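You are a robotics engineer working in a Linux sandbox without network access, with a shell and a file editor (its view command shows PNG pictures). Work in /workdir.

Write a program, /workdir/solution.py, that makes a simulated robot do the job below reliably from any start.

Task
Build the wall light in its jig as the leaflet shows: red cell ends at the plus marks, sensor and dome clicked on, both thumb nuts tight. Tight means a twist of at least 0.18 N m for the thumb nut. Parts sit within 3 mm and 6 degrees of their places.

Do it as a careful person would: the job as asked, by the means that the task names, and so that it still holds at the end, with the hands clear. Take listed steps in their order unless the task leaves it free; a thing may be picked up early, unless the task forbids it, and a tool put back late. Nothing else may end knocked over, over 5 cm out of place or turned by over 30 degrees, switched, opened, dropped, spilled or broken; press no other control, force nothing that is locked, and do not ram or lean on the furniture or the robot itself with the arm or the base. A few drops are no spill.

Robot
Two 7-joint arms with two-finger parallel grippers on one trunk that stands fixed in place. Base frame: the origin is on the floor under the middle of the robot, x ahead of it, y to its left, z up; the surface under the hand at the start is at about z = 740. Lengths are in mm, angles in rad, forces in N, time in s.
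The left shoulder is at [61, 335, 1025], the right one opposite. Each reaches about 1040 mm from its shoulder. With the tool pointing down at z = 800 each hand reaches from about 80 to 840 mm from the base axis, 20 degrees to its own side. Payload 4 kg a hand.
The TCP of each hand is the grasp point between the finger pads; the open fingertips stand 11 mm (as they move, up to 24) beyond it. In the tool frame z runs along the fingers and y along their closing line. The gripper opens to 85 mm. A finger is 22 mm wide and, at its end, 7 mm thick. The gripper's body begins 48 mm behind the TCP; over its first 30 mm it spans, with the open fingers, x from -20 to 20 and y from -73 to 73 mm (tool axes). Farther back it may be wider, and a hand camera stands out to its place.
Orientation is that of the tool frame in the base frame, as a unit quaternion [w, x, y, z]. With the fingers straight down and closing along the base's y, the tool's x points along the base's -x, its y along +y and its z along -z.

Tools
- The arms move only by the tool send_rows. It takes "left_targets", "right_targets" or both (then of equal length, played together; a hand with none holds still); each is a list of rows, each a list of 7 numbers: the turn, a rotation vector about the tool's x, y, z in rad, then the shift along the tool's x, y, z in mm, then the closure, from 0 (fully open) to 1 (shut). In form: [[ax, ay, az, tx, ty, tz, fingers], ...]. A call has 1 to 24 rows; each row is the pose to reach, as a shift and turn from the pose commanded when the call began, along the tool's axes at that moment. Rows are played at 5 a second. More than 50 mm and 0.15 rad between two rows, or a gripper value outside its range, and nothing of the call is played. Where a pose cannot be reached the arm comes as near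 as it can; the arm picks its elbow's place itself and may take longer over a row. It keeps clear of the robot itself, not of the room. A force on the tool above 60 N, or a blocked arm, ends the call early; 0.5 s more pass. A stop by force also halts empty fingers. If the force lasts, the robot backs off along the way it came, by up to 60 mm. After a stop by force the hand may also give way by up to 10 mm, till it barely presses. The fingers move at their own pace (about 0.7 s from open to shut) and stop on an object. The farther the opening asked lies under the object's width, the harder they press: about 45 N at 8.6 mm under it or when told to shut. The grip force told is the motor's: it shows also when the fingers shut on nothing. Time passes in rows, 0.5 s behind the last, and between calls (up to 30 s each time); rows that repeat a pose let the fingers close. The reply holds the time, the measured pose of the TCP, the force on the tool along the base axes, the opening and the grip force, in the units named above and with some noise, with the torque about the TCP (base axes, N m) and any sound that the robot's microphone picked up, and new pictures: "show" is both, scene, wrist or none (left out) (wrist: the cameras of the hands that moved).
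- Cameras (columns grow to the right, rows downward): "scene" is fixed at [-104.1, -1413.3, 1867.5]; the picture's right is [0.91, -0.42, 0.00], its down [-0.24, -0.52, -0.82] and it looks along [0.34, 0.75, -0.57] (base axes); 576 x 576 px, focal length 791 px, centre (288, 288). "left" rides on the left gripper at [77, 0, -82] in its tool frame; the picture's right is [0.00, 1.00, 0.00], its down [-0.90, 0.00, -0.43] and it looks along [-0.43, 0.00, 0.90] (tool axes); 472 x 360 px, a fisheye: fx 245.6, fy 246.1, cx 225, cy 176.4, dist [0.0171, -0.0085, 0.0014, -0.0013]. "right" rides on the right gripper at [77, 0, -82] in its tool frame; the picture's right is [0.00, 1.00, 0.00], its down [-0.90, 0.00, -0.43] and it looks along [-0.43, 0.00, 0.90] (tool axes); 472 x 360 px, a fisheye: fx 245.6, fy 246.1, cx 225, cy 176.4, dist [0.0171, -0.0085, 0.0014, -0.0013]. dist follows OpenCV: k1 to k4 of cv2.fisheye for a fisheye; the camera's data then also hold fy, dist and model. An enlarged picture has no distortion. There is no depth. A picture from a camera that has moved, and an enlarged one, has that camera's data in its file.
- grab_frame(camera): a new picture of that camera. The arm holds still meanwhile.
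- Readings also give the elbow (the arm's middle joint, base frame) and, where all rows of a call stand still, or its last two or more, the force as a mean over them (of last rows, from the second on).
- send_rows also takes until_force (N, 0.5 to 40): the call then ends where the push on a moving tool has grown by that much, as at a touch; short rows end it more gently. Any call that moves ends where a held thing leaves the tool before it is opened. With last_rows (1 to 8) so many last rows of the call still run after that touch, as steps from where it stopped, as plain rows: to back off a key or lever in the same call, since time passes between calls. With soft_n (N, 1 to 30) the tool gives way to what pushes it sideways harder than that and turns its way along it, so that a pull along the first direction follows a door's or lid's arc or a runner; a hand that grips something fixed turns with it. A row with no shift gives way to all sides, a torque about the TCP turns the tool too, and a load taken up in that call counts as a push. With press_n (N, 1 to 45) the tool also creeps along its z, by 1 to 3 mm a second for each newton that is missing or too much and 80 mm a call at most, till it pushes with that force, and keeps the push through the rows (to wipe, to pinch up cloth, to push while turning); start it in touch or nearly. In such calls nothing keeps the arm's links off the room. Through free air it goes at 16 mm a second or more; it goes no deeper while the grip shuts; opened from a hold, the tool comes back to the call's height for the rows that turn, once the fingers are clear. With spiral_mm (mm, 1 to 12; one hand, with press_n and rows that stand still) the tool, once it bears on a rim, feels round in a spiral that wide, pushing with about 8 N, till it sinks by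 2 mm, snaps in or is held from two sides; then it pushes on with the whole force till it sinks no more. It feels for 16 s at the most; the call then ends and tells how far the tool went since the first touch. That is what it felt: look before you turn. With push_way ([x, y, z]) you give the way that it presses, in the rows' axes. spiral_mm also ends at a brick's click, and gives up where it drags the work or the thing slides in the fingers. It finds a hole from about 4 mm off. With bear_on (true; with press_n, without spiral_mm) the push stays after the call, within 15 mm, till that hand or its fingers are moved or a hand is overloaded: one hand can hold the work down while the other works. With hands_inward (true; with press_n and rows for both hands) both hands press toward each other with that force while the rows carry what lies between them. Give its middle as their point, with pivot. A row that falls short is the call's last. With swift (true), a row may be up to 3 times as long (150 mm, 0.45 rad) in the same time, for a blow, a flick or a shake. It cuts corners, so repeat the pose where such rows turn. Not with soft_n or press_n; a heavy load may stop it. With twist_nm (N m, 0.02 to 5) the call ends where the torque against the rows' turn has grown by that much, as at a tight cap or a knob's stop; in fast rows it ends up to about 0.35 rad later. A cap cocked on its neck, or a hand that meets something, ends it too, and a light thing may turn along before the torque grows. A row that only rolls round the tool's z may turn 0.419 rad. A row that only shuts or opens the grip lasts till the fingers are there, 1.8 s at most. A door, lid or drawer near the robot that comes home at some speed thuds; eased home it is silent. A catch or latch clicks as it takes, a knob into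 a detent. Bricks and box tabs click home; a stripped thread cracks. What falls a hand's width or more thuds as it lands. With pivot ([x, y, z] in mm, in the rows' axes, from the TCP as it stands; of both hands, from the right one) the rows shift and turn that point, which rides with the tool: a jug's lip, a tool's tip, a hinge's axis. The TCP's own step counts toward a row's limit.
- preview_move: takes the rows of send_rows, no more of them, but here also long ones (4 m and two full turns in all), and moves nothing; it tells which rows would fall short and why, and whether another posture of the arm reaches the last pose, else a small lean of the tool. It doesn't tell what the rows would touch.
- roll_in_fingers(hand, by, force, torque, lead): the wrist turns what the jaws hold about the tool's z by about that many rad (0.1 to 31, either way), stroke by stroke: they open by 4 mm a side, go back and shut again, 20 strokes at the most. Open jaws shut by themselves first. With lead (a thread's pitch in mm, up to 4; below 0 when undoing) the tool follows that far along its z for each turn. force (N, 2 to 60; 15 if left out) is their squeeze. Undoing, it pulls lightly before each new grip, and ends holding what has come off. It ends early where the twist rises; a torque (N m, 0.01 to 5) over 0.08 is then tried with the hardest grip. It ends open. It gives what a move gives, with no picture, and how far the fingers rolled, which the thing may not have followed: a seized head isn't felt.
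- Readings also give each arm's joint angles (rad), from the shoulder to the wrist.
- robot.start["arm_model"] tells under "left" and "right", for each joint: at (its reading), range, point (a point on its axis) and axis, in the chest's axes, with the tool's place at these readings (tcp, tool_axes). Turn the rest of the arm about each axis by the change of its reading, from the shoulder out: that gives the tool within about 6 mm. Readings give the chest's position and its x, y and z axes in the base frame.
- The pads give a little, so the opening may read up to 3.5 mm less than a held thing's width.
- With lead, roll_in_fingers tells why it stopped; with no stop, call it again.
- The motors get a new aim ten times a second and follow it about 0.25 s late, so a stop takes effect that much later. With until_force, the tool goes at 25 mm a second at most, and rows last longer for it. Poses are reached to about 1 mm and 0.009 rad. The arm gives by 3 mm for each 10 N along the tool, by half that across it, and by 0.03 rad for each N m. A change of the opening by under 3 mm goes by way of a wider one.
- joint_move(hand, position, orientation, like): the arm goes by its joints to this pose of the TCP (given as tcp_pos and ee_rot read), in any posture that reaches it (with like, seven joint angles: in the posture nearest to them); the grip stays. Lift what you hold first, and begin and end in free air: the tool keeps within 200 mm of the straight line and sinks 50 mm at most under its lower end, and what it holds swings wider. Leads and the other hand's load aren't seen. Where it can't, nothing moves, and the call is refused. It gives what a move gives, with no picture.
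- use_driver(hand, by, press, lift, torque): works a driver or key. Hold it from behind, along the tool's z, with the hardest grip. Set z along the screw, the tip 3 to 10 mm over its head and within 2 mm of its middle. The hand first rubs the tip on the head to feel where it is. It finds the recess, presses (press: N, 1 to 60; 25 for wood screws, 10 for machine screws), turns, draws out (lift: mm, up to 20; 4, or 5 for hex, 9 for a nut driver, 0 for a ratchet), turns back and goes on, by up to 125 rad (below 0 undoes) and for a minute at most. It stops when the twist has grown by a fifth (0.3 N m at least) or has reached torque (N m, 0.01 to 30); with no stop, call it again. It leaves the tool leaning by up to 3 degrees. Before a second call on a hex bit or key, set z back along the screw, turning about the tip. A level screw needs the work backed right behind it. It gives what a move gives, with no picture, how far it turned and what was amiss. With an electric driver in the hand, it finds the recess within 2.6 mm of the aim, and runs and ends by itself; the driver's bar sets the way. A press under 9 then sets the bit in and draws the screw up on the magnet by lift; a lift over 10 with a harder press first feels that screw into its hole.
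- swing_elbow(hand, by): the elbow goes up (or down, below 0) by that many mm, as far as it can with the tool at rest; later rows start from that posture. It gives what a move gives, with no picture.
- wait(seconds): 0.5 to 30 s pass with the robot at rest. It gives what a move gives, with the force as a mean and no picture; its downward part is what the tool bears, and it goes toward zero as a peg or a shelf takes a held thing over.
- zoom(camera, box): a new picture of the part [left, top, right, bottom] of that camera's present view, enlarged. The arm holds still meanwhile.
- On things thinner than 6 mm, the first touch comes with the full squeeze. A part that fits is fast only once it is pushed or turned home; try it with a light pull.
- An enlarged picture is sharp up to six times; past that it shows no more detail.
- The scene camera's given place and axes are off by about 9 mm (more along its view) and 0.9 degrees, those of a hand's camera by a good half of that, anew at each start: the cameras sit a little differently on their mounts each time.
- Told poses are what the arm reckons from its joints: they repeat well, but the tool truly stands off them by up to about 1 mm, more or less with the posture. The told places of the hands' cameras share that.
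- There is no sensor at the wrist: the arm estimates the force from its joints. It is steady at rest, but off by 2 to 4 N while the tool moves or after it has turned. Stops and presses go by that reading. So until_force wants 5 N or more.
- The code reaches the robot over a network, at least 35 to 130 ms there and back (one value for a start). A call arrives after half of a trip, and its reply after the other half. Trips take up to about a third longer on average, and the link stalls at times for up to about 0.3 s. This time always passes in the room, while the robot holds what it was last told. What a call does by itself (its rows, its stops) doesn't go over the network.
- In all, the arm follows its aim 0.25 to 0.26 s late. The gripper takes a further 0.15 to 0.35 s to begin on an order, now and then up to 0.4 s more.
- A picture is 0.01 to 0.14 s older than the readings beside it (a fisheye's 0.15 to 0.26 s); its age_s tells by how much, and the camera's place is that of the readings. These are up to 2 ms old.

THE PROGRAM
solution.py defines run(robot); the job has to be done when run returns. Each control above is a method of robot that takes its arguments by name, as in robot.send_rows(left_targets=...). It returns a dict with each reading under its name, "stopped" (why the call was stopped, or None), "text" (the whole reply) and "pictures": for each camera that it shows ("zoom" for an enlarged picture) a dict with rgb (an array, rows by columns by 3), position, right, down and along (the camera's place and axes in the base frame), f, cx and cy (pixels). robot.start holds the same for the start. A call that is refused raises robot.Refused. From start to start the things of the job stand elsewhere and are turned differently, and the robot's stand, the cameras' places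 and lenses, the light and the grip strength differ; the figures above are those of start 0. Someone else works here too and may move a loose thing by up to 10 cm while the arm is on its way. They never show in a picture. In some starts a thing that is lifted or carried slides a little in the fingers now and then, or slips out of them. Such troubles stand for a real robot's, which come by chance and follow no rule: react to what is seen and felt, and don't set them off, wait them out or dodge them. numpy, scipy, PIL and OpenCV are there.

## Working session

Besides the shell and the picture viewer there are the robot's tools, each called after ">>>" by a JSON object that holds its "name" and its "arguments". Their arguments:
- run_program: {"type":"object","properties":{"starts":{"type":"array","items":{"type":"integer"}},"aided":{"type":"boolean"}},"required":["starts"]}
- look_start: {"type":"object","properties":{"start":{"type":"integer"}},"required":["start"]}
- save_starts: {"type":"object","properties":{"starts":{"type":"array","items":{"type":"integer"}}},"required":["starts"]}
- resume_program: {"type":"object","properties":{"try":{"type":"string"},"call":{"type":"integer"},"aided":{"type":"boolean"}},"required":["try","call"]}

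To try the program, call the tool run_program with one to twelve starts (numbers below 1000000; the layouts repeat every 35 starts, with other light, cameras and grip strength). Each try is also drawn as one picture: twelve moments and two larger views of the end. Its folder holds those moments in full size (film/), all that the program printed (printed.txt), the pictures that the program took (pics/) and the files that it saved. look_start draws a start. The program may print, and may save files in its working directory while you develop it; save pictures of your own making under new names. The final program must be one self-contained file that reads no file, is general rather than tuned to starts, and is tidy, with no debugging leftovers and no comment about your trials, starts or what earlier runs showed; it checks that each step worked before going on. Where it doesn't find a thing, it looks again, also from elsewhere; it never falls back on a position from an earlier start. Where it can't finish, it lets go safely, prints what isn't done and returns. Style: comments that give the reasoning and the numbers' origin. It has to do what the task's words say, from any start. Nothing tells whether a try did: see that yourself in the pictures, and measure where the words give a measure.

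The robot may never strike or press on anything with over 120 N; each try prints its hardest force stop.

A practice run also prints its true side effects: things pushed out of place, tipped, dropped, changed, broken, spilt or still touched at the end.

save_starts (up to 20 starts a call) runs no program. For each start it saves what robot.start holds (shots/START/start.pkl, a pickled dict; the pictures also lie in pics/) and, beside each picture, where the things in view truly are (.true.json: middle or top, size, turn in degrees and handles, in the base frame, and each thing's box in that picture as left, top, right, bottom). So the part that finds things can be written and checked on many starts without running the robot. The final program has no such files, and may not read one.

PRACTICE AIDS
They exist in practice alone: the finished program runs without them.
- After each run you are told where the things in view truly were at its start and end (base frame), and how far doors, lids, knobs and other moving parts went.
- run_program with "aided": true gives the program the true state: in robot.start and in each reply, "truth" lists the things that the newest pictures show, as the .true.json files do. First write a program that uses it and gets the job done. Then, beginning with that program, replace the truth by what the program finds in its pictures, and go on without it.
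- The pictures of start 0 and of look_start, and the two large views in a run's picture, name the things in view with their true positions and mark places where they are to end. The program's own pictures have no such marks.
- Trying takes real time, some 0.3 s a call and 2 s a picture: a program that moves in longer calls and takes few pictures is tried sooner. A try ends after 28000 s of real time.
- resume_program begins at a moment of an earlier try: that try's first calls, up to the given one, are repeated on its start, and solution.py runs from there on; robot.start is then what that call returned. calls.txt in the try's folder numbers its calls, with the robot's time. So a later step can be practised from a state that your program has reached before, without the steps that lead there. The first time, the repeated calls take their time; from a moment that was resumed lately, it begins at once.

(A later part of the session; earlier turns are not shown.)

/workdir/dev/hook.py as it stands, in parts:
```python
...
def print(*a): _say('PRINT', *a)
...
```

>>> {"name": "run_program", "arguments": {"starts": [183,184,185,186,187,188,189,190,191,192,193,194]}}

```text
start 183: the program ran to its end; ended at 910 s after 295 calls; force stops 0; side effects: none; picture: runs/058_start183/film.png
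truly, at the start (base frame, mm): back case middle [687.0, 241.0, 771.0], turned -85.0 degrees; light hood middle [675.0, -80.0, 761.0], turned -95.0 degrees; lamp strip middle [765.0, 140.0, 755.0], turned -90.0 degrees; lithium cell middle [427.0, 322.0, 749.0], turned -83.0 degrees; lithium cell middle [558.0, 314.0, 753.0], turned 0.0 degrees; lithium cell middle [588.0, 234.0, 749.0], turned -3.0 degrees; driver board middle [689.0, 504.0, 749.0], turned -105.0 degrees; reflector cup middle [476.0, 79.0, 748.0], turned 34.0 degrees; reflector cup middle [497.0, -336.0, 748.0], turned -124.0 degrees; reflector cup middle [462.0, -31.0, 748.0], turned -169.0 degrees; reflector cup middle [749.0, -151.0, 748.0], turned -127.0 degrees; reflector cup middle [728.0, -280.0, 748.0], turned -160.0 degrees; reflector cup middle [754.0, -209.0, 748.0], turned -62.0 degrees; triple lens middle [781.0, -65.0, 745.0], turned -92.0 degrees; triple lens middle [503.0, -188.0, 745.0], turned 24.0 degrees; sensor block middle [619.0, 440.0, 749.0], turned 40.0 degrees
truly, at the end (base frame, mm): back case middle [583.0, 41.0, 777.0], turned -90.0 degrees; light hood middle [583.0, 41.0, 779.0], turned -90.0 degrees; lamp strip middle [582.0, 40.0, 774.0], turned -90.0 degrees; lithium cell middle [582.0, -15.0, 759.0], turned -90.0 degrees; lithium cell middle [582.0, 55.0, 759.0], turned -90.0 degrees; lithium cell middle [583.0, 123.0, 759.0], turned -90.0 degrees; driver board middle [582.0, -64.0, 759.0], turned -90.0 degrees; reflector cup middle [582.0, 137.0, 781.0], turned 34.0 degrees; triple lens middle [583.0, -24.0, 786.0], turned -90.0 degrees; triple lens middle [582.0, 105.0, 786.0], turned 90.0 degrees; sensor dome middle [583.0, 41.0, 805.0], turned 22.0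 degrees; thumb nut middle [583.0, -86.0, 803.0], turned 124.0 degrees; thumb nut middle [582.0, 168.0, 803.0], turned 17.0 degrees; lower shell middle [563.0, -641.0, 751.0], turned -90.0 degrees; plug block middle [643.0, -570.0, 750.0], turned -90.0 degrees; torch battery middle [648.0, -640.0, 752.0], turned -90.0 degrees
Trying again: the fingers closed to 5 mm where the driver board was.
The wall light is built.

start 184: the program ran to its end; ended at 862 s after 288 calls; force stops 0; side effects: none; picture: runs/058_start184/film.png
truly, at the start (base frame, mm): back case middle [811.0, 326.0, 771.0], turned 0.0 degrees; light hood middle [381.0, 81.0, 761.0], turned -99.0 degrees; lamp strip middle [717.0, 127.0, 755.0], turned -90.0 degrees; lithium cell middle [299.0, 345.0, 749.0], turned -166.0 degrees; lithium cell middle [448.0, 316.0, 752.0], turned 165.0 degrees; lithium cell middle [500.0, 231.0, 751.0], turned 145.0 degrees; driver board middle [775.0, 431.0, 749.0], turned -78.0 degrees; reflector cup middle [806.0, -274.0, 748.0], turned -56.0 degrees; reflector cup middle [532.0, -169.0, 748.0], turned -68.0 degrees; reflector cup middle [346.0, -151.0, 748.0], turned 150.0 degrees; reflector cup middle [440.0, -177.0, 748.0], turned 5.0 degrees; reflector cup middle [647.0, 66.0, 748.0], turned 14.0 degrees; reflector cup middle [695.0, -314.0, 748.0], turned 94.0 degrees; triple lens middle [645.0, -168.0, 745.0], turned 25.0 degrees; triple lens middle [506.0, -315.0, 745.0], turned -157.0 degrees; sensor block middle [577.0, 338.0, 749.0], turned 152.0 degrees
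truly, at the end (base frame, mm): back case middle [533.0, 41.0, 777.0], turned -90.0 degrees; light hood middle [533.0, 41.0, 779.0], turned -90.0 degrees; lamp strip middle [533.0, 40.0, 774.0], turned -90.0 degrees; lithium cell middle [533.0, 54.0, 759.0], turned -90.0 degrees; lithium cell middle [532.0, -15.0, 759.0], turned -90.0 degrees; lithium cell middle [533.0, 123.0, 759.0], turned -90.0 degrees; driver board middle [533.0, -65.0, 759.0], turned -90.0 degrees; reflector cup middle [533.0, 136.0, 781.0], turned 18.0 degrees; reflector cup middle [532.0, -25.0, 781.0], turned -35.0 degrees; reflector cup middle [532.0, 105.0, 781.0], turned 149.0 degrees; reflector cup middle [532.0, 6.0, 781.0], turned 18.0 degrees; reflector cup middle [532.0, 74.0, 781.0], turned -45.0 degrees; reflector cup middle [532.0, -56.0, 781.0], turned 122.0 degrees; triple lens middle [532.0, -25.0, 786.0], turned 90.0 degrees; triple lens middle [532.0, 106.0, 786.0], turned -90.0 degrees; sensor block middle [533.0, 40.0, 782.0], turned 180.0 degrees
The wall light is built.

start 185: the program ran to its end; ended at 842 s after 288 calls; force stops 0; side effects: none; picture: runs/058_start185/film.png
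truly, at the start (base frame, mm): back case middle [639.0, 122.0, 771.0], turned -89.0 degrees; light hood middle [622.0, -201.0, 761.0], turned -94.0 degrees; lamp strip middle [715.0, 40.0, 755.0], turned -90.0 degrees; lithium cell middle [470.0, 310.0, 749.0], turned -165.0 degrees; lithium cell middle [298.0, 137.0, 749.0], turned -55.0 degrees; lithium cell middle [591.0, 154.0, 749.0], turned -72.0 degrees; driver board middle [817.0, 284.0, 749.0], turned -165.0 degrees; reflector cup middle [374.0, -192.0, 748.0], turned 55.0 degrees; reflector cup middle [371.0, -23.0, 748.0], turned 8.0 degrees; reflector cup middle [427.0, -253.0, 748.0], turned 166.0 degrees; reflector cup middle [428.0, -86.0, 748.0], turned -87.0 degrees; reflector cup middle [490.0, -370.0, 748.0], turned -132.0 degrees; reflector cup middle [375.0, -338.0, 748.0], turned 75.0 degrees; triple lens middle [714.0, -179.0, 745.0], turned -95.0 degrees; triple lens middle [759.0, -331.0, 745.0], turned 101.0 degrees; sensor block middle [433.0, 49.0, 749.0], turned 169.0 degrees
truly, at the end (base frame, mm): back case middle [532.0, -60.0, 777.0], turned -90.0 degrees; light hood middle [533.0, -61.0, 779.0], turned -90.0 degrees; lamp strip middle [533.0, -60.0, 774.0], turned -90.0 degrees; lithium cell middle [533.0, -47.0, 759.0], turned -90.0 degrees; lithium cell middle [532.0, 23.0, 759.0], turned -90.0 degrees; lithium cell middle [532.0, -116.0, 759.0], turned -90.0 degrees; driver board middle [533.0, -165.0, 759.0], turned -90.0 degrees; reflector cup middle [533.0, -94.0, 781.0], turned 8.0 degrees; reflector cup middle [532.0, 35.0, 781.0], turned -57.0 degrees; triple lens middle [533.0, 4.0, 786.0], turned -90.0 degrees; triple lens middle [533.0, -125.0, 786.0], turned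 90.0 degrees; sensor block middle [533.0, -60.0, 782.0], turned 180.0 degrees; sensor dome middle [533.0, -61.0, 805.0], turned 147.0 degrees; thumb nut middle [532.0, 67.0, 803.0], turned 26.0 degrees; thumb nut middle [533.0, -187.0, 803.0], turned -28.0 degrees; plug block middle [593.0, -670.0, 750.0], turned -90.0 degrees
The wall light is built.

start 186: the program ran to its end; ended at 844 s after 277 calls; force stops 0; side effects: none; picture: runs/058_start186/film.png
truly, at the start (base frame, mm): back case middle [634.0, 150.0, 771.0], turned -84.0 degrees; light hood middle [629.0, -203.0, 761.0], turned -95.0 degrees; lamp strip middle [715.0, 90.0, 755.0], turned -90.0 degrees; lithium cell middle [508.0, 312.0, 753.0], turned 0.0 degrees; lithium cell middle [311.0, 213.0, 749.0], turned 154.0 degrees; lithium cell middle [388.0, 90.0, 749.0], turned 175.0 degrees; driver board middle [455.0, 421.0, 749.0], turned 152.0 degrees; reflector cup middle [357.0, -108.0, 748.0], turned -60.0 degrees; reflector cup middle [494.0, -343.0, 748.0], turned -16.0 degrees; reflector cup middle [416.0, -51.0, 748.0], turned 91.0 degrees; reflector cup middle [555.0, -485.0, 748.0], turned 69.0 degrees; reflector cup middle [604.0, -411.0, 748.0], turned 16.0 degrees; reflector cup middle [453.0, -223.0, 748.0], turned -68.0 degrees; triple lens middle [720.0, -156.0, 745.0], turned -103.0 degrees; triple lens middle [758.0, -352.0, 745.0], turned 4.0 degrees; sensor block middle [322.0, 332.0, 749.0], turned -171.0 degrees
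truly, at the end (base frame, mm): back case middle [532.0, -10.0, 777.0], turned -90.0 degrees; light hood middle [532.0, -11.0, 779.0], turned -90.0 degrees; lamp strip middle [533.0, -10.0, 774.0], turned -90.0 degrees; lithium cell middle [533.0, 3.0, 759.0], turned -90.0 degrees; lithium cell middle [532.0, 72.0, 759.0], turned -90.0 degrees; reflector cup middle [533.0, 86.0, 781.0], turned -60.0 degrees; reflector cup middle [533.0, 55.0, 781.0], turned 88.0 degrees; triple lens middle [533.0, -75.0, 786.0], turned -91.0 degrees; triple lens middle [534.0, 55.0, 786.0], turned 90.0 degrees; sensor dome middle [532.0, -11.0, 805.0], turned 141.0 degrees; thumb nut middle [532.0, 117.0, 803.0], turned 59.0 degrees; thumb nut middle [533.0, -137.0, 803.0], turned 31.0 degrees; plug block middle [593.0, -620.0, 750.0], turned -90.0 degrees; lower shell middle [513.0, -691.0, 751.0], turned -90.0 degrees; torch battery middle [598.0, -690.0, 752.0], turned -90.0 degrees
The wall light is built.

start 187: the program ran to its end; ended at 841 s after 272 calls; force stops 0; side effects: none; picture: runs/058_start187/film.png
truly, at the start (base frame, mm): back case middle [688.0, 268.0, 771.0], turned -92.0 degrees; light hood middle [683.0, -75.0, 761.0], turned -90.0 degrees; lamp strip middle [765.0, 190.0, 755.0], turned -90.0 degrees; lithium cell middle [470.0, 433.0, 749.0], turned 95.0 degrees; lithium cell middle [620.0, 332.0, 749.0], turned -84.0 degrees; lithium cell middle [386.0, 205.0, 749.0], turned -158.0 degrees; driver board middle [455.0, 166.0, 749.0], turned -152.0 degrees; reflector cup middle [488.0, -67.0, 748.0], turned 129.0 degrees; reflector cup middle [503.0, 89.0, 748.0], turned -118.0 degrees; reflector cup middle [417.0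, 67.0, 748.0], turned -74.0 degrees; reflector cup middle [599.0, -212.0, 748.0], turned 122.0 degrees; reflector cup middle [628.0, -326.0, 748.0], turned 165.0 degrees; reflector cup middle [548.0, -325.0, 748.0], turned 25.0 degrees; triple lens middle [769.0, -15.0, 745.0], turned 39.0 degrees; triple lens middle [779.0, -137.0, 745.0], turned 111.0 degrees; sensor block middle [605.0, 442.0, 749.0], turned 41.0 degrees
truly, at the end (base frame, mm): back case middle [583.0, 91.0, 777.0], turned -90.0 degrees; light hood middle [583.0, 91.0, 779.0], turned -90.0 degrees; lamp strip middle [583.0, 91.0, 774.0], turned -90.0 degrees; lithium cell middle [582.0, 174.0, 759.0], turned -90.0 degrees; lithium cell middle [583.0, 105.0, 759.0], turned -90.0 degrees; reflector cup middle [582.0, 157.0, 781.0], turned -133.0 degrees; reflector cup middle [582.0, 126.0, 781.0], turned -134.0 degrees; triple lens middle [584.0, 27.0, 786.0], turned 91.0 degrees; triple lens middle [582.0, 157.0, 786.0], turned 90.0 degrees; sensor dome middle [583.0, 91.0, 805.0], turned -69.0 degrees; thumb nut middle [582.0, 218.0, 803.0], turned 9.0 degrees; thumb nut middle [583.0, -36.0, 803.0], turned 4.0 degrees; lower shell middle [563.0, -591.0, 751.0], turned -90.0 degrees; plug block middle [643.0, -520.0, 750.0], turned -90.0 degrees; torch battery middle [648.0, -590.0, 752.0], turned -90.0 degrees
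The wall light is built.

start 188: the program ran to its end; ended at 883 s after 288 calls; force stops 0; side effects: none; picture: runs/058_start188/film.png
truly, at the start (base frame, mm): back case middle [675.0, 263.0, 771.0], turned -91.0 degrees; light hood middle [685.0, -37.0, 761.0], turned -92.0 degrees; lamp strip middle [765.0, 190.0, 755.0], turned -90.0 degrees; lithium cell middle [504.0, 500.0, 749.0], turned -97.0 degrees; lithium cell middle [454.0, 269.0, 749.0], turned 28.0 degrees; lithium cell middle [558.0, 316.0, 753.0], turned 0.0 degrees; driver board middle [797.0, 426.0, 749.0], turned -75.0 degrees; reflector cup middle [625.0, -239.0, 748.0], turned 106.0 degrees; reflector cup middle [719.0, -214.0, 748.0], turned -95.0 degrees; reflector cup middle [557.0, -111.0, 748.0], turned 163.0 degrees; reflector cup middle [478.0, -41.0, 748.0], turned 65.0 degrees; reflector cup middle [516.0, -292.0, 748.0], turned -1.0 degrees; reflector cup middle [478.0, -210.0, 748.0], turned 62.0 degrees; triple lens middle [773.0, -21.0, 745.0], turned 109.0 degrees; triple lens middle [796.0, -226.0, 745.0], turned 40.0 degrees; sensor block middle [621.0, 566.0, 749.0], turned -66.0 degrees
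truly, at the end (base frame, mm): back case middle [583.0, 90.0, 777.0], turned -90.0 degrees; light hood middle [582.0, 91.0, 779.0], turned -90.0 degrees; lamp strip middle [583.0, 90.0, 774.0], turned -90.0 degrees; reflector cup middle [582.0, 124.0, 781.0], turned 167.0 degrees; reflector cup middle [583.0, 26.0, 781.0], turned -79.0 degrees; reflector cup middle [583.0, -5.0, 781.0], turned -2.0 degrees; reflector cup middle [583.0, 57.0, 781.0], turned 62.0 degrees; triple lens middle [584.0, 26.0, 786.0], turned 90.0 degrees; triple lens middle [582.0, 155.0, 786.0], turned 91.0 degrees; sensor block middle [583.0, 90.0, 782.0], turned -90.0 degrees; sensor dome middle [582.0, 91.0, 805.0], turned -80.0 degrees; thumb nut middle [582.0, 217.0, 803.0], turned 18.0 degrees; thumb nut middle [583.0, -37.0, 803.0], turned 58.0 degrees; lower shell middle [563.0, -591.0, 751.0], turned -90.0 degrees; plug block middle [643.0, -520.0, 750.0], turned -90.0 degrees; torch battery middle [648.0, -590.0, 752.0], turned -90.0 degrees
Trying again: the fingers closed to 24 mm where the lens was.
The wall light is built.

start 189: the program ran to its end; ended at 864 s after 291 calls; force stops 0; side effects: none; picture: runs/058_start189/film.png
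truly, at the start (base frame, mm): back case middle [633.0, 325.0, 771.0], turned -93.0 degrees; light hood middle [624.0, -134.0, 761.0], turned -93.0 degrees; lamp strip middle [715.0, 140.0, 755.0], turned -90.0 degrees; lithium cell middle [509.0, 487.0, 749.0], turned -167.0 degrees; lithium cell middle [508.0, 314.0, 753.0], turned 0.0 degrees; lithium cell middle [378.0, 265.0, 749.0], turned -59.0 degrees; driver board middle [705.0, 394.0, 749.0], turned -50.0 degrees; reflector cup middle [593.0, -306.0, 748.0], turned -77.0 degrees; reflector cup middle [707.0, -386.0, 748.0], turned 66.0 degrees; reflector cup middle [537.0, -215.0, 748.0], turned 134.0 degrees; reflector cup middle [443.0, -322.0, 748.0], turned -126.0 degrees; reflector cup middle [413.0, 63.0, 748.0], turned -44.0 degrees; reflector cup middle [766.0, -346.0, 748.0], turned 106.0 degrees; triple lens middle [620.0, 96.0, 745.0], turned 11.0 degrees; triple lens middle [411.0, -110.0, 745.0], turned -124.0 degrees; sensor block middle [705.0, 325.0, 749.0], turned -98.0 degrees
truly, at the end (base frame, mm): back case middle [533.0, 41.0, 777.0], turned -90.0 degrees; light hood middle [533.0, 40.0, 779.0], turned -90.0 degrees; lamp strip middle [533.0, 40.0, 774.0], turned -90.0 degrees; lithium cell middle [533.0, -15.0, 759.0], turned -90.0 degrees; lithium cell middle [532.0, 55.0, 759.0], turned -90.0 degrees; lithium cell middle [533.0, 123.0, 759.0], turned -90.0 degrees; driver board middle [533.0, -65.0, 759.0], turned -90.0 degrees; reflector cup middle [533.0, 136.0, 781.0], turned -45.0 degrees; triple lens middle [532.0, 104.0, 786.0], turned 90.0 degrees; triple lens middle [534.0, -24.0, 786.0], turned -90.0 degrees; sensor block middle [533.0, 40.0, 782.0], turned -90.0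 degrees; thumb nut middle [533.0, -86.0, 803.0], turned -39.0 degrees; thumb nut middle [532.0, 168.0, 803.0], turned -47.0 degrees; plug block middle [593.0, -570.0, 750.0], turned -90.0 degrees; lower shell middle [513.0, -641.0, 751.0], turned -90.0 degrees; torch battery middle [598.0, -640.0, 752.0], turned -90.0 degrees
Trying again: the driver board is not where it was seen.
The wall light is built.

start 190: the program ran to its end; ended at 934 s after 305 calls; force stops 0; side effects: none; picture: runs/058_start190/film.png
truly, at the start (base frame, mm): back case middle [678.0, 293.0, 771.0], turned -87.0 degrees; light hood middle [684.0, -85.0, 761.0], turned -91.0 degrees; lamp strip middle [765.0, 190.0, 755.0], turned -90.0 degrees; lithium cell middle [608.0, 446.0, 749.0], turned 94.0 degrees; lithium cell middle [392.0, 280.0, 749.0], turned -2.0 degrees; lithium cell middle [558.0, 316.0, 753.0], turned 0.0 degrees; driver board middle [379.0, 329.0, 749.0], turned -59.0 degrees; reflector cup middle [759.0, -32.0, 748.0], turned 158.0 degrees; reflector cup middle [362.0, 6.0, 748.0], turned -176.0 degrees; reflector cup middle [762.0, -309.0, 748.0], turned -104.0 degrees; reflector cup middle [711.0, -402.0, 748.0], turned -84.0 degrees; reflector cup middle [396.0, -91.0, 748.0], turned -43.0 degrees; reflector cup middle [496.0, -120.0, 748.0], turned 122.0 degrees; triple lens middle [448.0, 23.0, 745.0], turned -159.0 degrees; triple lens middle [682.0, -302.0, 745.0], turned 0.0 degrees; sensor block middle [850.0, 413.0, 749.0], turned -158.0 degrees
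truly, at the end (base frame, mm): back case middle [582.0, 91.0, 777.0], turned -90.0 degrees; light hood middle [583.0, 91.0, 779.0], turned -90.0 degrees; lamp strip middle [583.0, 91.0, 774.0], turned -90.0 degrees; lithium cell middle [582.0, 174.0, 759.0], turned -90.0 degrees; lithium cell middle [582.0, 104.0, 759.0], turned -90.0 degrees; reflector cup middle [582.0, 187.0, 781.0], turned 100.0 degrees; reflector cup middle [582.0, 125.0, 781.0], turned 110.0 degrees; reflector cup middle [583.0, 57.0, 781.0], turned -41.0 degrees; triple lens middle [582.0, 156.0, 786.0], turned -90.0 degrees; triple lens middle [582.0, 26.0, 786.0], turned -90.0 degrees; sensor dome middle [583.0, 91.0, 805.0], turned -173.0 degrees; thumb nut middle [582.0, 218.0, 803.0], turned -74.0 degrees; thumb nut middle [582.0, -36.0, 803.0], turned -97.0 degrees; lower shell middle [563.0, -591.0, 751.0], turned -90.0 degrees; plug block middle [643.0, -520.0, 750.0], turned -90.0 degrees; torch battery middle [648.0, -590.0, 752.0], turned -90.0 degrees
The wall light is built.

start 191: the program ran to its end; ended at 883 s after 302 calls; force stops 0; side effects: none; picture: runs/058_start191/film.png
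truly, at the start (base frame, mm): back case middle [646.0, 240.0, 771.0], turned -88.0 degrees; light hood middle [633.0, -125.0, 761.0], turned -90.0 degrees; lamp strip middle [715.0, 140.0, 755.0], turned -90.0 degrees; lithium cell middle [459.0, 456.0, 749.0], turned 161.0 degrees; lithium cell middle [390.0, 185.0, 749.0], turned 69.0 degrees; lithium cell middle [472.0, 212.0, 749.0], turned 47.0 degrees; driver board middle [675.0, 499.0, 749.0], turned 21.0 degrees; reflector cup middle [465.0, -370.0, 748.0], turned 142.0 degrees; reflector cup middle [810.0, -275.0, 748.0], turned -163.0 degrees; reflector cup middle [705.0, -231.0, 748.0], turned -179.0 degrees; reflector cup middle [411.0, 16.0, 748.0], turned 12.0 degrees; reflector cup middle [461.0, -176.0, 748.0], turned -148.0 degrees; reflector cup middle [648.0, -304.0, 748.0], turned -32.0 degrees; triple lens middle [709.0, -94.0, 745.0], turned -100.0 degrees; triple lens middle [640.0, -430.0, 745.0], turned 96.0 degrees; sensor block middle [448.0, 129.0, 749.0], turned -137.0 degrees
truly, at the end (base frame, mm): back case middle [533.0, 40.0, 777.0], turned -90.0 degrees; light hood middle [532.0, 40.0, 779.0], turned -90.0 degrees; lamp strip middle [533.0, 40.0, 774.0], turned -90.0 degrees; lithium cell middle [533.0, -16.0, 759.0], turned -90.0 degrees; lithium cell middle [533.0, 53.0, 759.0], turned -90.0 degrees; lithium cell middle [533.0, 123.0, 759.0], turned -90.0 degrees; reflector cup middle [533.0, -25.0, 781.0], turned 172.0 degrees; reflector cup middle [532.0, 105.0, 781.0], turned -47.0 degrees; triple lens middle [532.0, 104.0, 786.0], turned -90.0 degrees; triple lens middle [533.0, -24.0, 786.0], turned 91.0 degrees; sensor block middle [533.0, 40.0, 782.0], turned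 -180.0 degrees; thumb nut middle [533.0, -87.0, 803.0], turned -122.0 degrees; plug block middle [593.0, -570.0, 750.0], turned -90.0 degrees; lower shell middle [513.0, -641.0, 751.0], turned -90.0 degrees; torch battery middle [598.0, -640.0, 752.0], turned -90.0 degrees
Trying again: the thumb nut left the fingers on the way.
The wall light is built.

start 192: the program ran to its end; ended at 987 s after 371 calls; force stops 0; side effects: none; picture: runs/058_start192/film.png
truly, at the start (base frame, mm): back case middle [633.0, 245.0, 771.0], turned -90.0 degrees; light hood middle [630.0, -56.0, 761.0], turned -91.0 degrees; lamp strip middle [715.0, 190.0, 755.0], turned -90.0 degrees; lithium cell middle [473.0, 515.0, 749.0], turned -61.0 degrees; lithium cell middle [508.0, 364.0, 753.0], turned 0.0 degrees; lithium cell middle [525.0, 266.0, 749.0], turned -177.0 degrees; driver board middle [437.0, 245.0, 749.0], turned -31.0 degrees; reflector cup middle [745.0, -311.0, 748.0], turned 21.0 degrees; reflector cup middle [495.0, -277.0, 748.0], turned 136.0 degrees; reflector cup middle [410.0, 108.0, 748.0], turned 142.0 degrees; reflector cup middle [769.0, -188.0, 748.0], turned -36.0 degrees; reflector cup middle [555.0, -158.0, 748.0], turned 162.0 degrees; reflector cup middle [416.0, -8.0, 748.0], turned 27.0 degrees; triple lens middle [726.0, -67.0, 745.0], turned 148.0 degrees; triple lens middle [396.0, -194.0, 745.0], turned -102.0 degrees; sensor block middle [538.0, 498.0, 749.0], turned -147.0 degrees
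truly, at the end (base frame, mm): back case middle [533.0, 91.0, 777.0], turned -90.0 degrees; light hood middle [534.0, 90.0, 779.0], turned -90.0 degrees; lamp strip middle [534.0, 91.0, 774.0], turned -90.0 degrees; driver board middle [534.0, -14.0, 759.0], turned -90.0 degrees; reflector cup middle [535.0, -5.0, 781.0], turned 123.0 degrees; triple lens middle [534.0, 157.0, 786.0], turned 90.0 degrees; triple lens middle [535.0, 27.0, 786.0], turned -90.0 degrees; sensor dome middle [534.0, 90.0, 805.0], turned -55.0 degrees; thumb nut middle [533.0, 218.0, 803.0], turned 112.0 degrees; thumb nut middle [534.0, -36.0, 803.0], turned -89.0 degrees; lower shell middle [513.0, -591.0, 751.0], turned -90.0 degrees; plug block middle [593.0, -520.0, 750.0], turned -90.0 degrees; torch battery middle [598.0, -590.0, 752.0], turned -90.0 degrees
Trying again: the dome does not go into its seat.
The wall light is built.

start 193: the program ran to its end; ended at 880 s after 296 calls; force stops 0; side effects: none; picture: runs/058_start193/film.png
truly, at the start (base frame, mm): back case middle [861.0, 332.0, 771.0], turned 75.0 degrees; light hood middle [739.0, -208.0, 761.0], turned -94.0 degrees; lamp strip middle [815.0, 40.0, 755.0], turned -90.0 degrees; lithium cell middle [459.0, 275.0, 749.0], turned -132.0 degrees; lithium cell middle [739.0, 94.0, 749.0], turned 40.0 degrees; lithium cell middle [514.0, 68.0, 749.0], turned -64.0 degrees; driver board middle [569.0, 321.0, 749.0], turned 47.0 degrees; reflector cup middle [507.0, -36.0, 748.0], turned -117.0 degrees; reflector cup middle [555.0, -336.0, 748.0], turned 111.0 degrees; reflector cup middle [601.0, -553.0, 748.0], turned -12.0 degrees; reflector cup middle [745.0, -388.0, 748.0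], turned 103.0 degrees; reflector cup middle [511.0, -86.0, 748.0], turned 170.0 degrees; reflector cup middle [879.0, -391.0, 748.0], turned -123.0 degrees; triple lens middle [635.0, -303.0, 745.0], turned 138.0 degrees; triple lens middle [456.0, -151.0, 745.0], turned -3.0 degrees; sensor block middle [728.0, 268.0, 749.0], turned -31.0 degrees
truly, at the end (base frame, mm): back case middle [633.0, -59.0, 777.0], turned -90.0 degrees; light hood middle [634.0, -59.0, 779.0], turned -90.0 degrees; lamp strip middle [633.0, -59.0, 774.0], turned -90.0 degrees; lithium cell middle [633.0, -46.0, 759.0], turned -90.0 degrees; lithium cell middle [633.0, -115.0, 759.0], turned -90.0 degrees; reflector cup middle [633.0, -26.0, 781.0], turned 111.0 degrees; reflector cup middle [634.0, -124.0, 781.0], turned 105.0 degrees; reflector cup middle [634.0, -155.0, 781.0], turned 148.0 degrees; triple lens middle [632.0, 5.0, 786.0], turned 91.0 degrees; triple lens middle [634.0, -124.0, 786.0], turned -90.0 degrees; sensor block middle [633.0, -59.0, 782.0], turned 1.0 degrees; sensor dome middle [634.0, -59.0, 805.0], turned 85.0 degrees; thumb nut middle [633.0, 68.0, 803.0], turned -107.0 degrees; thumb nut middle [634.0, -186.0, 803.0], turned 20.0 degrees; lower shell middle [613.0, -741.0, 751.0], turned -90.0 degrees; plug block middle [693.0, -670.0, 750.0], turned -90.0 degrees
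The wall light is built.

start 194: the program ran to its end; ended at 1195 s after 423 calls; force stops 0; side effects: none; picture: runs/058_start194/film.png
truly, at the start (base frame, mm): back case middle [694.0, 248.0, 771.0], turned -87.0 degrees; light hood middle [696.0, -73.0, 761.0], turned -88.0 degrees; lamp strip middle [765.0, 190.0, 755.0], turned -90.0 degrees; lithium cell middle [664.0, 536.0, 749.0], turned 6.0 degrees; lithium cell middle [699.0, 455.0, 749.0], turned -151.0 degrees; lithium cell middle [625.0, 344.0, 751.0], turned -22.0 degrees; driver board middle [849.0, 473.0, 749.0], turned 177.0 degrees; reflector cup middle [507.0, -291.0, 748.0], turned 56.0 degrees; reflector cup middle [558.0, -122.0, 748.0], turned -115.0 degrees; reflector cup middle [686.0, -392.0, 748.0], turned 103.0 degrees; reflector cup middle [341.0, -85.0, 748.0], turned -131.0 degrees; reflector cup middle [886.0, -188.0, 748.0], turned -165.0 degrees; reflector cup middle [561.0, -360.0, 748.0], turned -40.0 degrees; triple lens middle [593.0, -219.0, 745.0], turned 99.0 degrees; triple lens middle [802.0, -169.0, 745.0], turned -108.0 degrees; sensor block middle [486.0, 293.0, 749.0], turned 38.0 degrees
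truly, at the end (base frame, mm): back case middle [583.0, 91.0, 777.0], turned -90.0 degrees; light hood middle [583.0, 91.0, 779.0], turned -90.0 degrees; triple lens middle [583.0, 26.0, 786.0], turned 90.0 degrees; triple lens middle [583.0, 156.0, 786.0], turned -90.0 degrees; sensor dome middle [583.0, 91.0, 805.0], turned -75.0 degrees; thumb nut middle [582.0, -36.0, 803.0], turned 132.0 degrees; thumb nut middle [584.0, 218.0, 803.0], turned -41.0 degrees; lower shell middle [563.0, -591.0, 751.0], turned -90.0 degrees; plug block middle [643.0, -520.0, 750.0], turned -90.0 degrees; torch battery middle [648.0, -590.0, 752.0], turned -90.0 degrees
Trying again: the cell left the fingers on the way.
Trying again: the cell is not where it was seen.
Trying again: the lamp strip left the fingers on the way.
Trying again: the reflector cup left the fingers on the way.
Trying again: the dome does not show in the hand as it should.
Trying again: the thumb nut left the fingers on the way.
The wall light is built.
```

```bash
cd /workdir; md5sum solution.py; wc solution.py; python dev/t61.py 058; ls -la tmp/ends.png
```

```text
7dd7fc2b1521e661f98ff02d92166ca1  solution.py
  2010  14241 108391 solution.py
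-rw-r--r-- 1 agent agent 1069397 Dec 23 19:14 tmp/ends.png
```

View /workdir/tmp/ends.png

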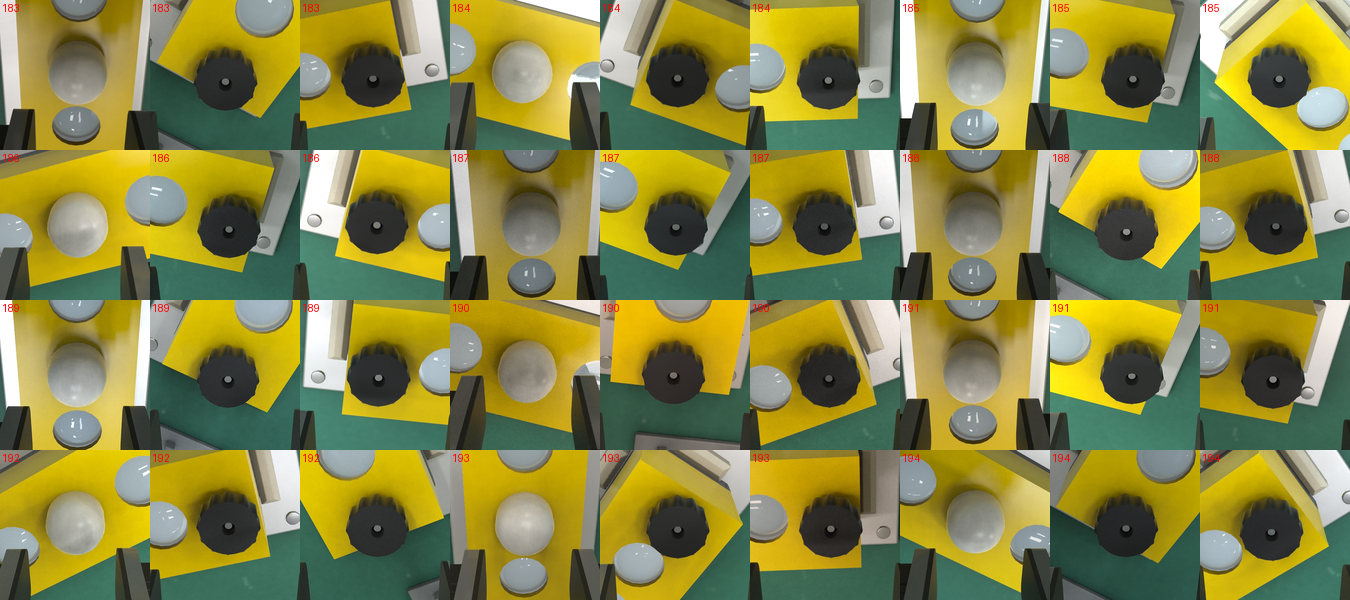

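```bash
cd /workdir; cat dev/t61.py; ls; ls runs 2>/dev/null | tail -15
```

```text
"""Last close-ups of dome and nuts in each try of a run."""
import glob,json,sys,os,numpy as np
from PIL import Image,ImageDraw
if os.path.exists('/workdir/tmp/ends.png'): os.remove('/workdir/tmp/ends.png')
runs=sorted(glob.glob(f'/workdir/runs/{sys.argv[1]}_start*'))
S=150
M=Image.new('RGB',(9*S,S*((len(runs)+2)//3)))
for i,r in enumerate(runs):
    Z=[]
    for f in sorted(glob.glob(r+'/pics/*zoom.json')):
        j=json.load(open(f)); p,a=np.array(j['position']),np.array(j['along'])
        im=Image.open(f[:-4]+'png'); w,h=im.size
        d=a+np.array(j['right'])*(w/2-j['cx'])/j['f']+np.array(j['down'])*(h/2-j['cy'])/j['f']
        Z.append((f,p+d*(803-p[2])/d[2]))
    seq=[l.split()[3] for l in open(r+'/calls.txt') if 'zoom' in l or 'roll' in l]
    after=[seq[:k].count('zoom') for k in range(1,len(seq)) if seq[k]=='zoom' and seq[k-1]!='zoom']
    n1,n2=Z[after[-2]],Z[after[-1]]
    mid=(n1[1]+n2[1])/2
    dm=[z for z in Z if np.linalg.norm(z[1]-mid)<25][-1]
    for k,z in enumerate((dm,n1,n2)):
        im=Image.open(z[0][:-4]+'png').convert('RGB').resize((S,S),Image.LANCZOS)
        ImageDraw.Draw(im).text((2,2),r.split('start')[1],fill=(255,0,0))
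        M.paste(im,((i%3*3+k)*S,i//3*S))
M.save('/workdir/tmp/ends.png')
dev
pics
runs
shots
solution.py
src
src_v2_020
src_v2_025
src_v2_026
src_v2_031
src_v2_039
src_v2_048
src_v2_051
src_v2_053
src_v2_054
src_v2_055
src_v2_058
start0
tmp
057_start175
057_start176
057_start177
058_start183
058_start184
058_start185
058_start186
058_start187
058_start188
058_start189
058_start190
058_start191
058_start192
058_start193
058_start194
```

```bash
cd /workdir/runs; ls 058_start184 058_start184/film; for s in 183 184 185 186 187 188 189 190 191 192 193 194; do echo "== $s"; cat 058_start$s/printed.txt; tail -n 1 058_start$s/calls.txt | cut -c1-160; done
```

```text
058_start184:
calls.txt
film
film.png
pics
printed.txt
solution.py

058_start184/film:
00_0s.png
01_36s.png
02_65s.png
03_90s.png
04_120s.png
05_155s.png
06_208s.png
07_257s.png
08_324s.png
09_406s.png
10_662s.png
11_862s.png
== 183
Trying again: the fingers closed to 5 mm where the driver board was.
The wall light is built.
295 910.1 s send_rows
== 184
The wall light is built.
288 861.5 s send_rows
== 185
The wall light is built.
288 842.3 s swing_elbow
== 186
The wall light is built.
277 844.4 s swing_elbow
== 187
The wall light is built.
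272 840.5 s send_rows
== 188
Trying again: the fingers closed to 24 mm where the lens was.
The wall light is built.
288 883.4 s send_rows
== 189
Trying again: the driver board is not where it was seen.
The wall light is built.
291 863.7 s send_rows
== 190
The wall light is built.
305 934.4 s send_rows
== 191
Trying again: the thumb nut left the fingers on the way.
The wall light is built.
302 883.0 s send_rows
== 192
Trying again: the dome does not go into its seat.
The wall light is built.
371 986.9 s send_rows
== 193
The wall light is built.
296 879.5 s send_rows
== 194
Trying again: the cell left the fingers on the way.
Trying again: the cell is not where it was seen.
Trying again: the lamp strip left the fingers on the way.
Trying again: the reflector cup left the fingers on the way.
Trying again: the dome does not show in the hand as it should.
Trying again: the thumb nut left the fingers on the way.
The wall light is built.
423 1195.2 s send_rows
```

```bash
cd /workdir; grep -n -i -E "open\(|pickle|truth|imwrite|\.save\(|debug|TODO|start [0-9]|earlier run|trial" solution.py | head -20; grep -n -i -E "roll_in_fingers|0\.21|TIGHT" solution.py | head -30
```

```text
1078:        reply = self.note(self.call('roll_in_fingers', hand=self.side, by=by, **how))
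1120:        """0 with room to spare, a few when it gets tight, 30 or more where the hand would hit something."""
1593:        self.done, self.tight = {}, set()
1602:        if thing.kind is not step.kind or self.call.clicks < step.clicks or step.kind is NUT and step not in self.tight:
1859:        """Run the nut down till it is tight, which takes some 38 rad. Then add a margin, as far as the pads hold."""
1861:        self.tight.discard(step)
1866:            why = arm.roll(31, torque=0.21, lead=PITCH)
1869:                self.tight.add(step)
1873:        raise Failed(f"the nut did not come tight: {why or 'it turns on and on'}")
1924:                if other in self.tight or self.call.clicks >= other.clicks > 0:
```

```bash
cd /workdir; sed -n 1070,1090p solution.py; sed -n 1855,1876p solution.py; python - <<'E'
from PIL import Image
for s in (184,189,191):
    im=Image.open(f'/workdir/runs/058_start{s}/film.png'); print(im.size)
E
for s in 183 184 185 186 187 188 189 190 191 192 193 194; do md5sum runs/058_start$s/solution.py; done | cut -c1-32 | sort | uniq -c
```

```text
        """Open just enough to clear the part, since its neighbours are near, and back off."""
        self.load = None
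        self.set_opening(self.width + 5)
        rise = plumb(self.aim, self.pose[2, 3] + 45, 16)
        self.play(rise + rise[-1:])

    def roll(self, by, **how):
        """Turn the nut between the fingers; gives why it stopped, if it did."""
        reply = self.note(self.call('roll_in_fingers', hand=self.side, by=by, **how))
        self.aim, self.doubt, self.asked = self.pose, 9 * HUNTING, min(self.width, 85)
        return reply['stopped'] or ''


# ---------------------------------------------------------------------------------- choosing a grip

HOVER = 55  # a part is looked at from so far above the gripping pose
LEAN = 0.6  # with more lean than this the hand's camera would come down on the bench


@functools.cache
def hand_points(width):
        self.check_hold(arm, arm.zoom(arm.load.points, 20), 8 + GRIPS[step.kind].entry / 2)
        return False

    def screw(self, arm, step):
        """Run the nut down till it is tight, which takes some 38 rad. Then add a margin, as far as the pads hold."""
        arm.load = None  # from here on it must not be lifted: the lamp would come with it
        self.tight.discard(step)
        height = arm.pose[2, 3]
        for _ in range(6):
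            if arm.pose[2, 3] > height + 1:  # with each new grip the fingers may creep up the nut
                arm.lower(raised(arm.aim, height - arm.pose[2, 3]), 7)
            why = arm.roll(31, torque=0.21, lead=PITCH)
            if 'twist' in why:
                arm.roll(0.4, torque=0.3)
                self.tight.add(step)
                return
            if 'nothing' in why:
                break
        raise Failed(f"the nut did not come tight: {why or 'it turns on and on'}")

    def look_at_seat(self, arm, thing, step):
        """Measure a part and its carrier in one close-up. True if the part shows there."""
(1280, 1000)
(1280, 1000)
(1280, 1000)
     12 7dd7fc2b1521e661f98ff02d92166ca1
```

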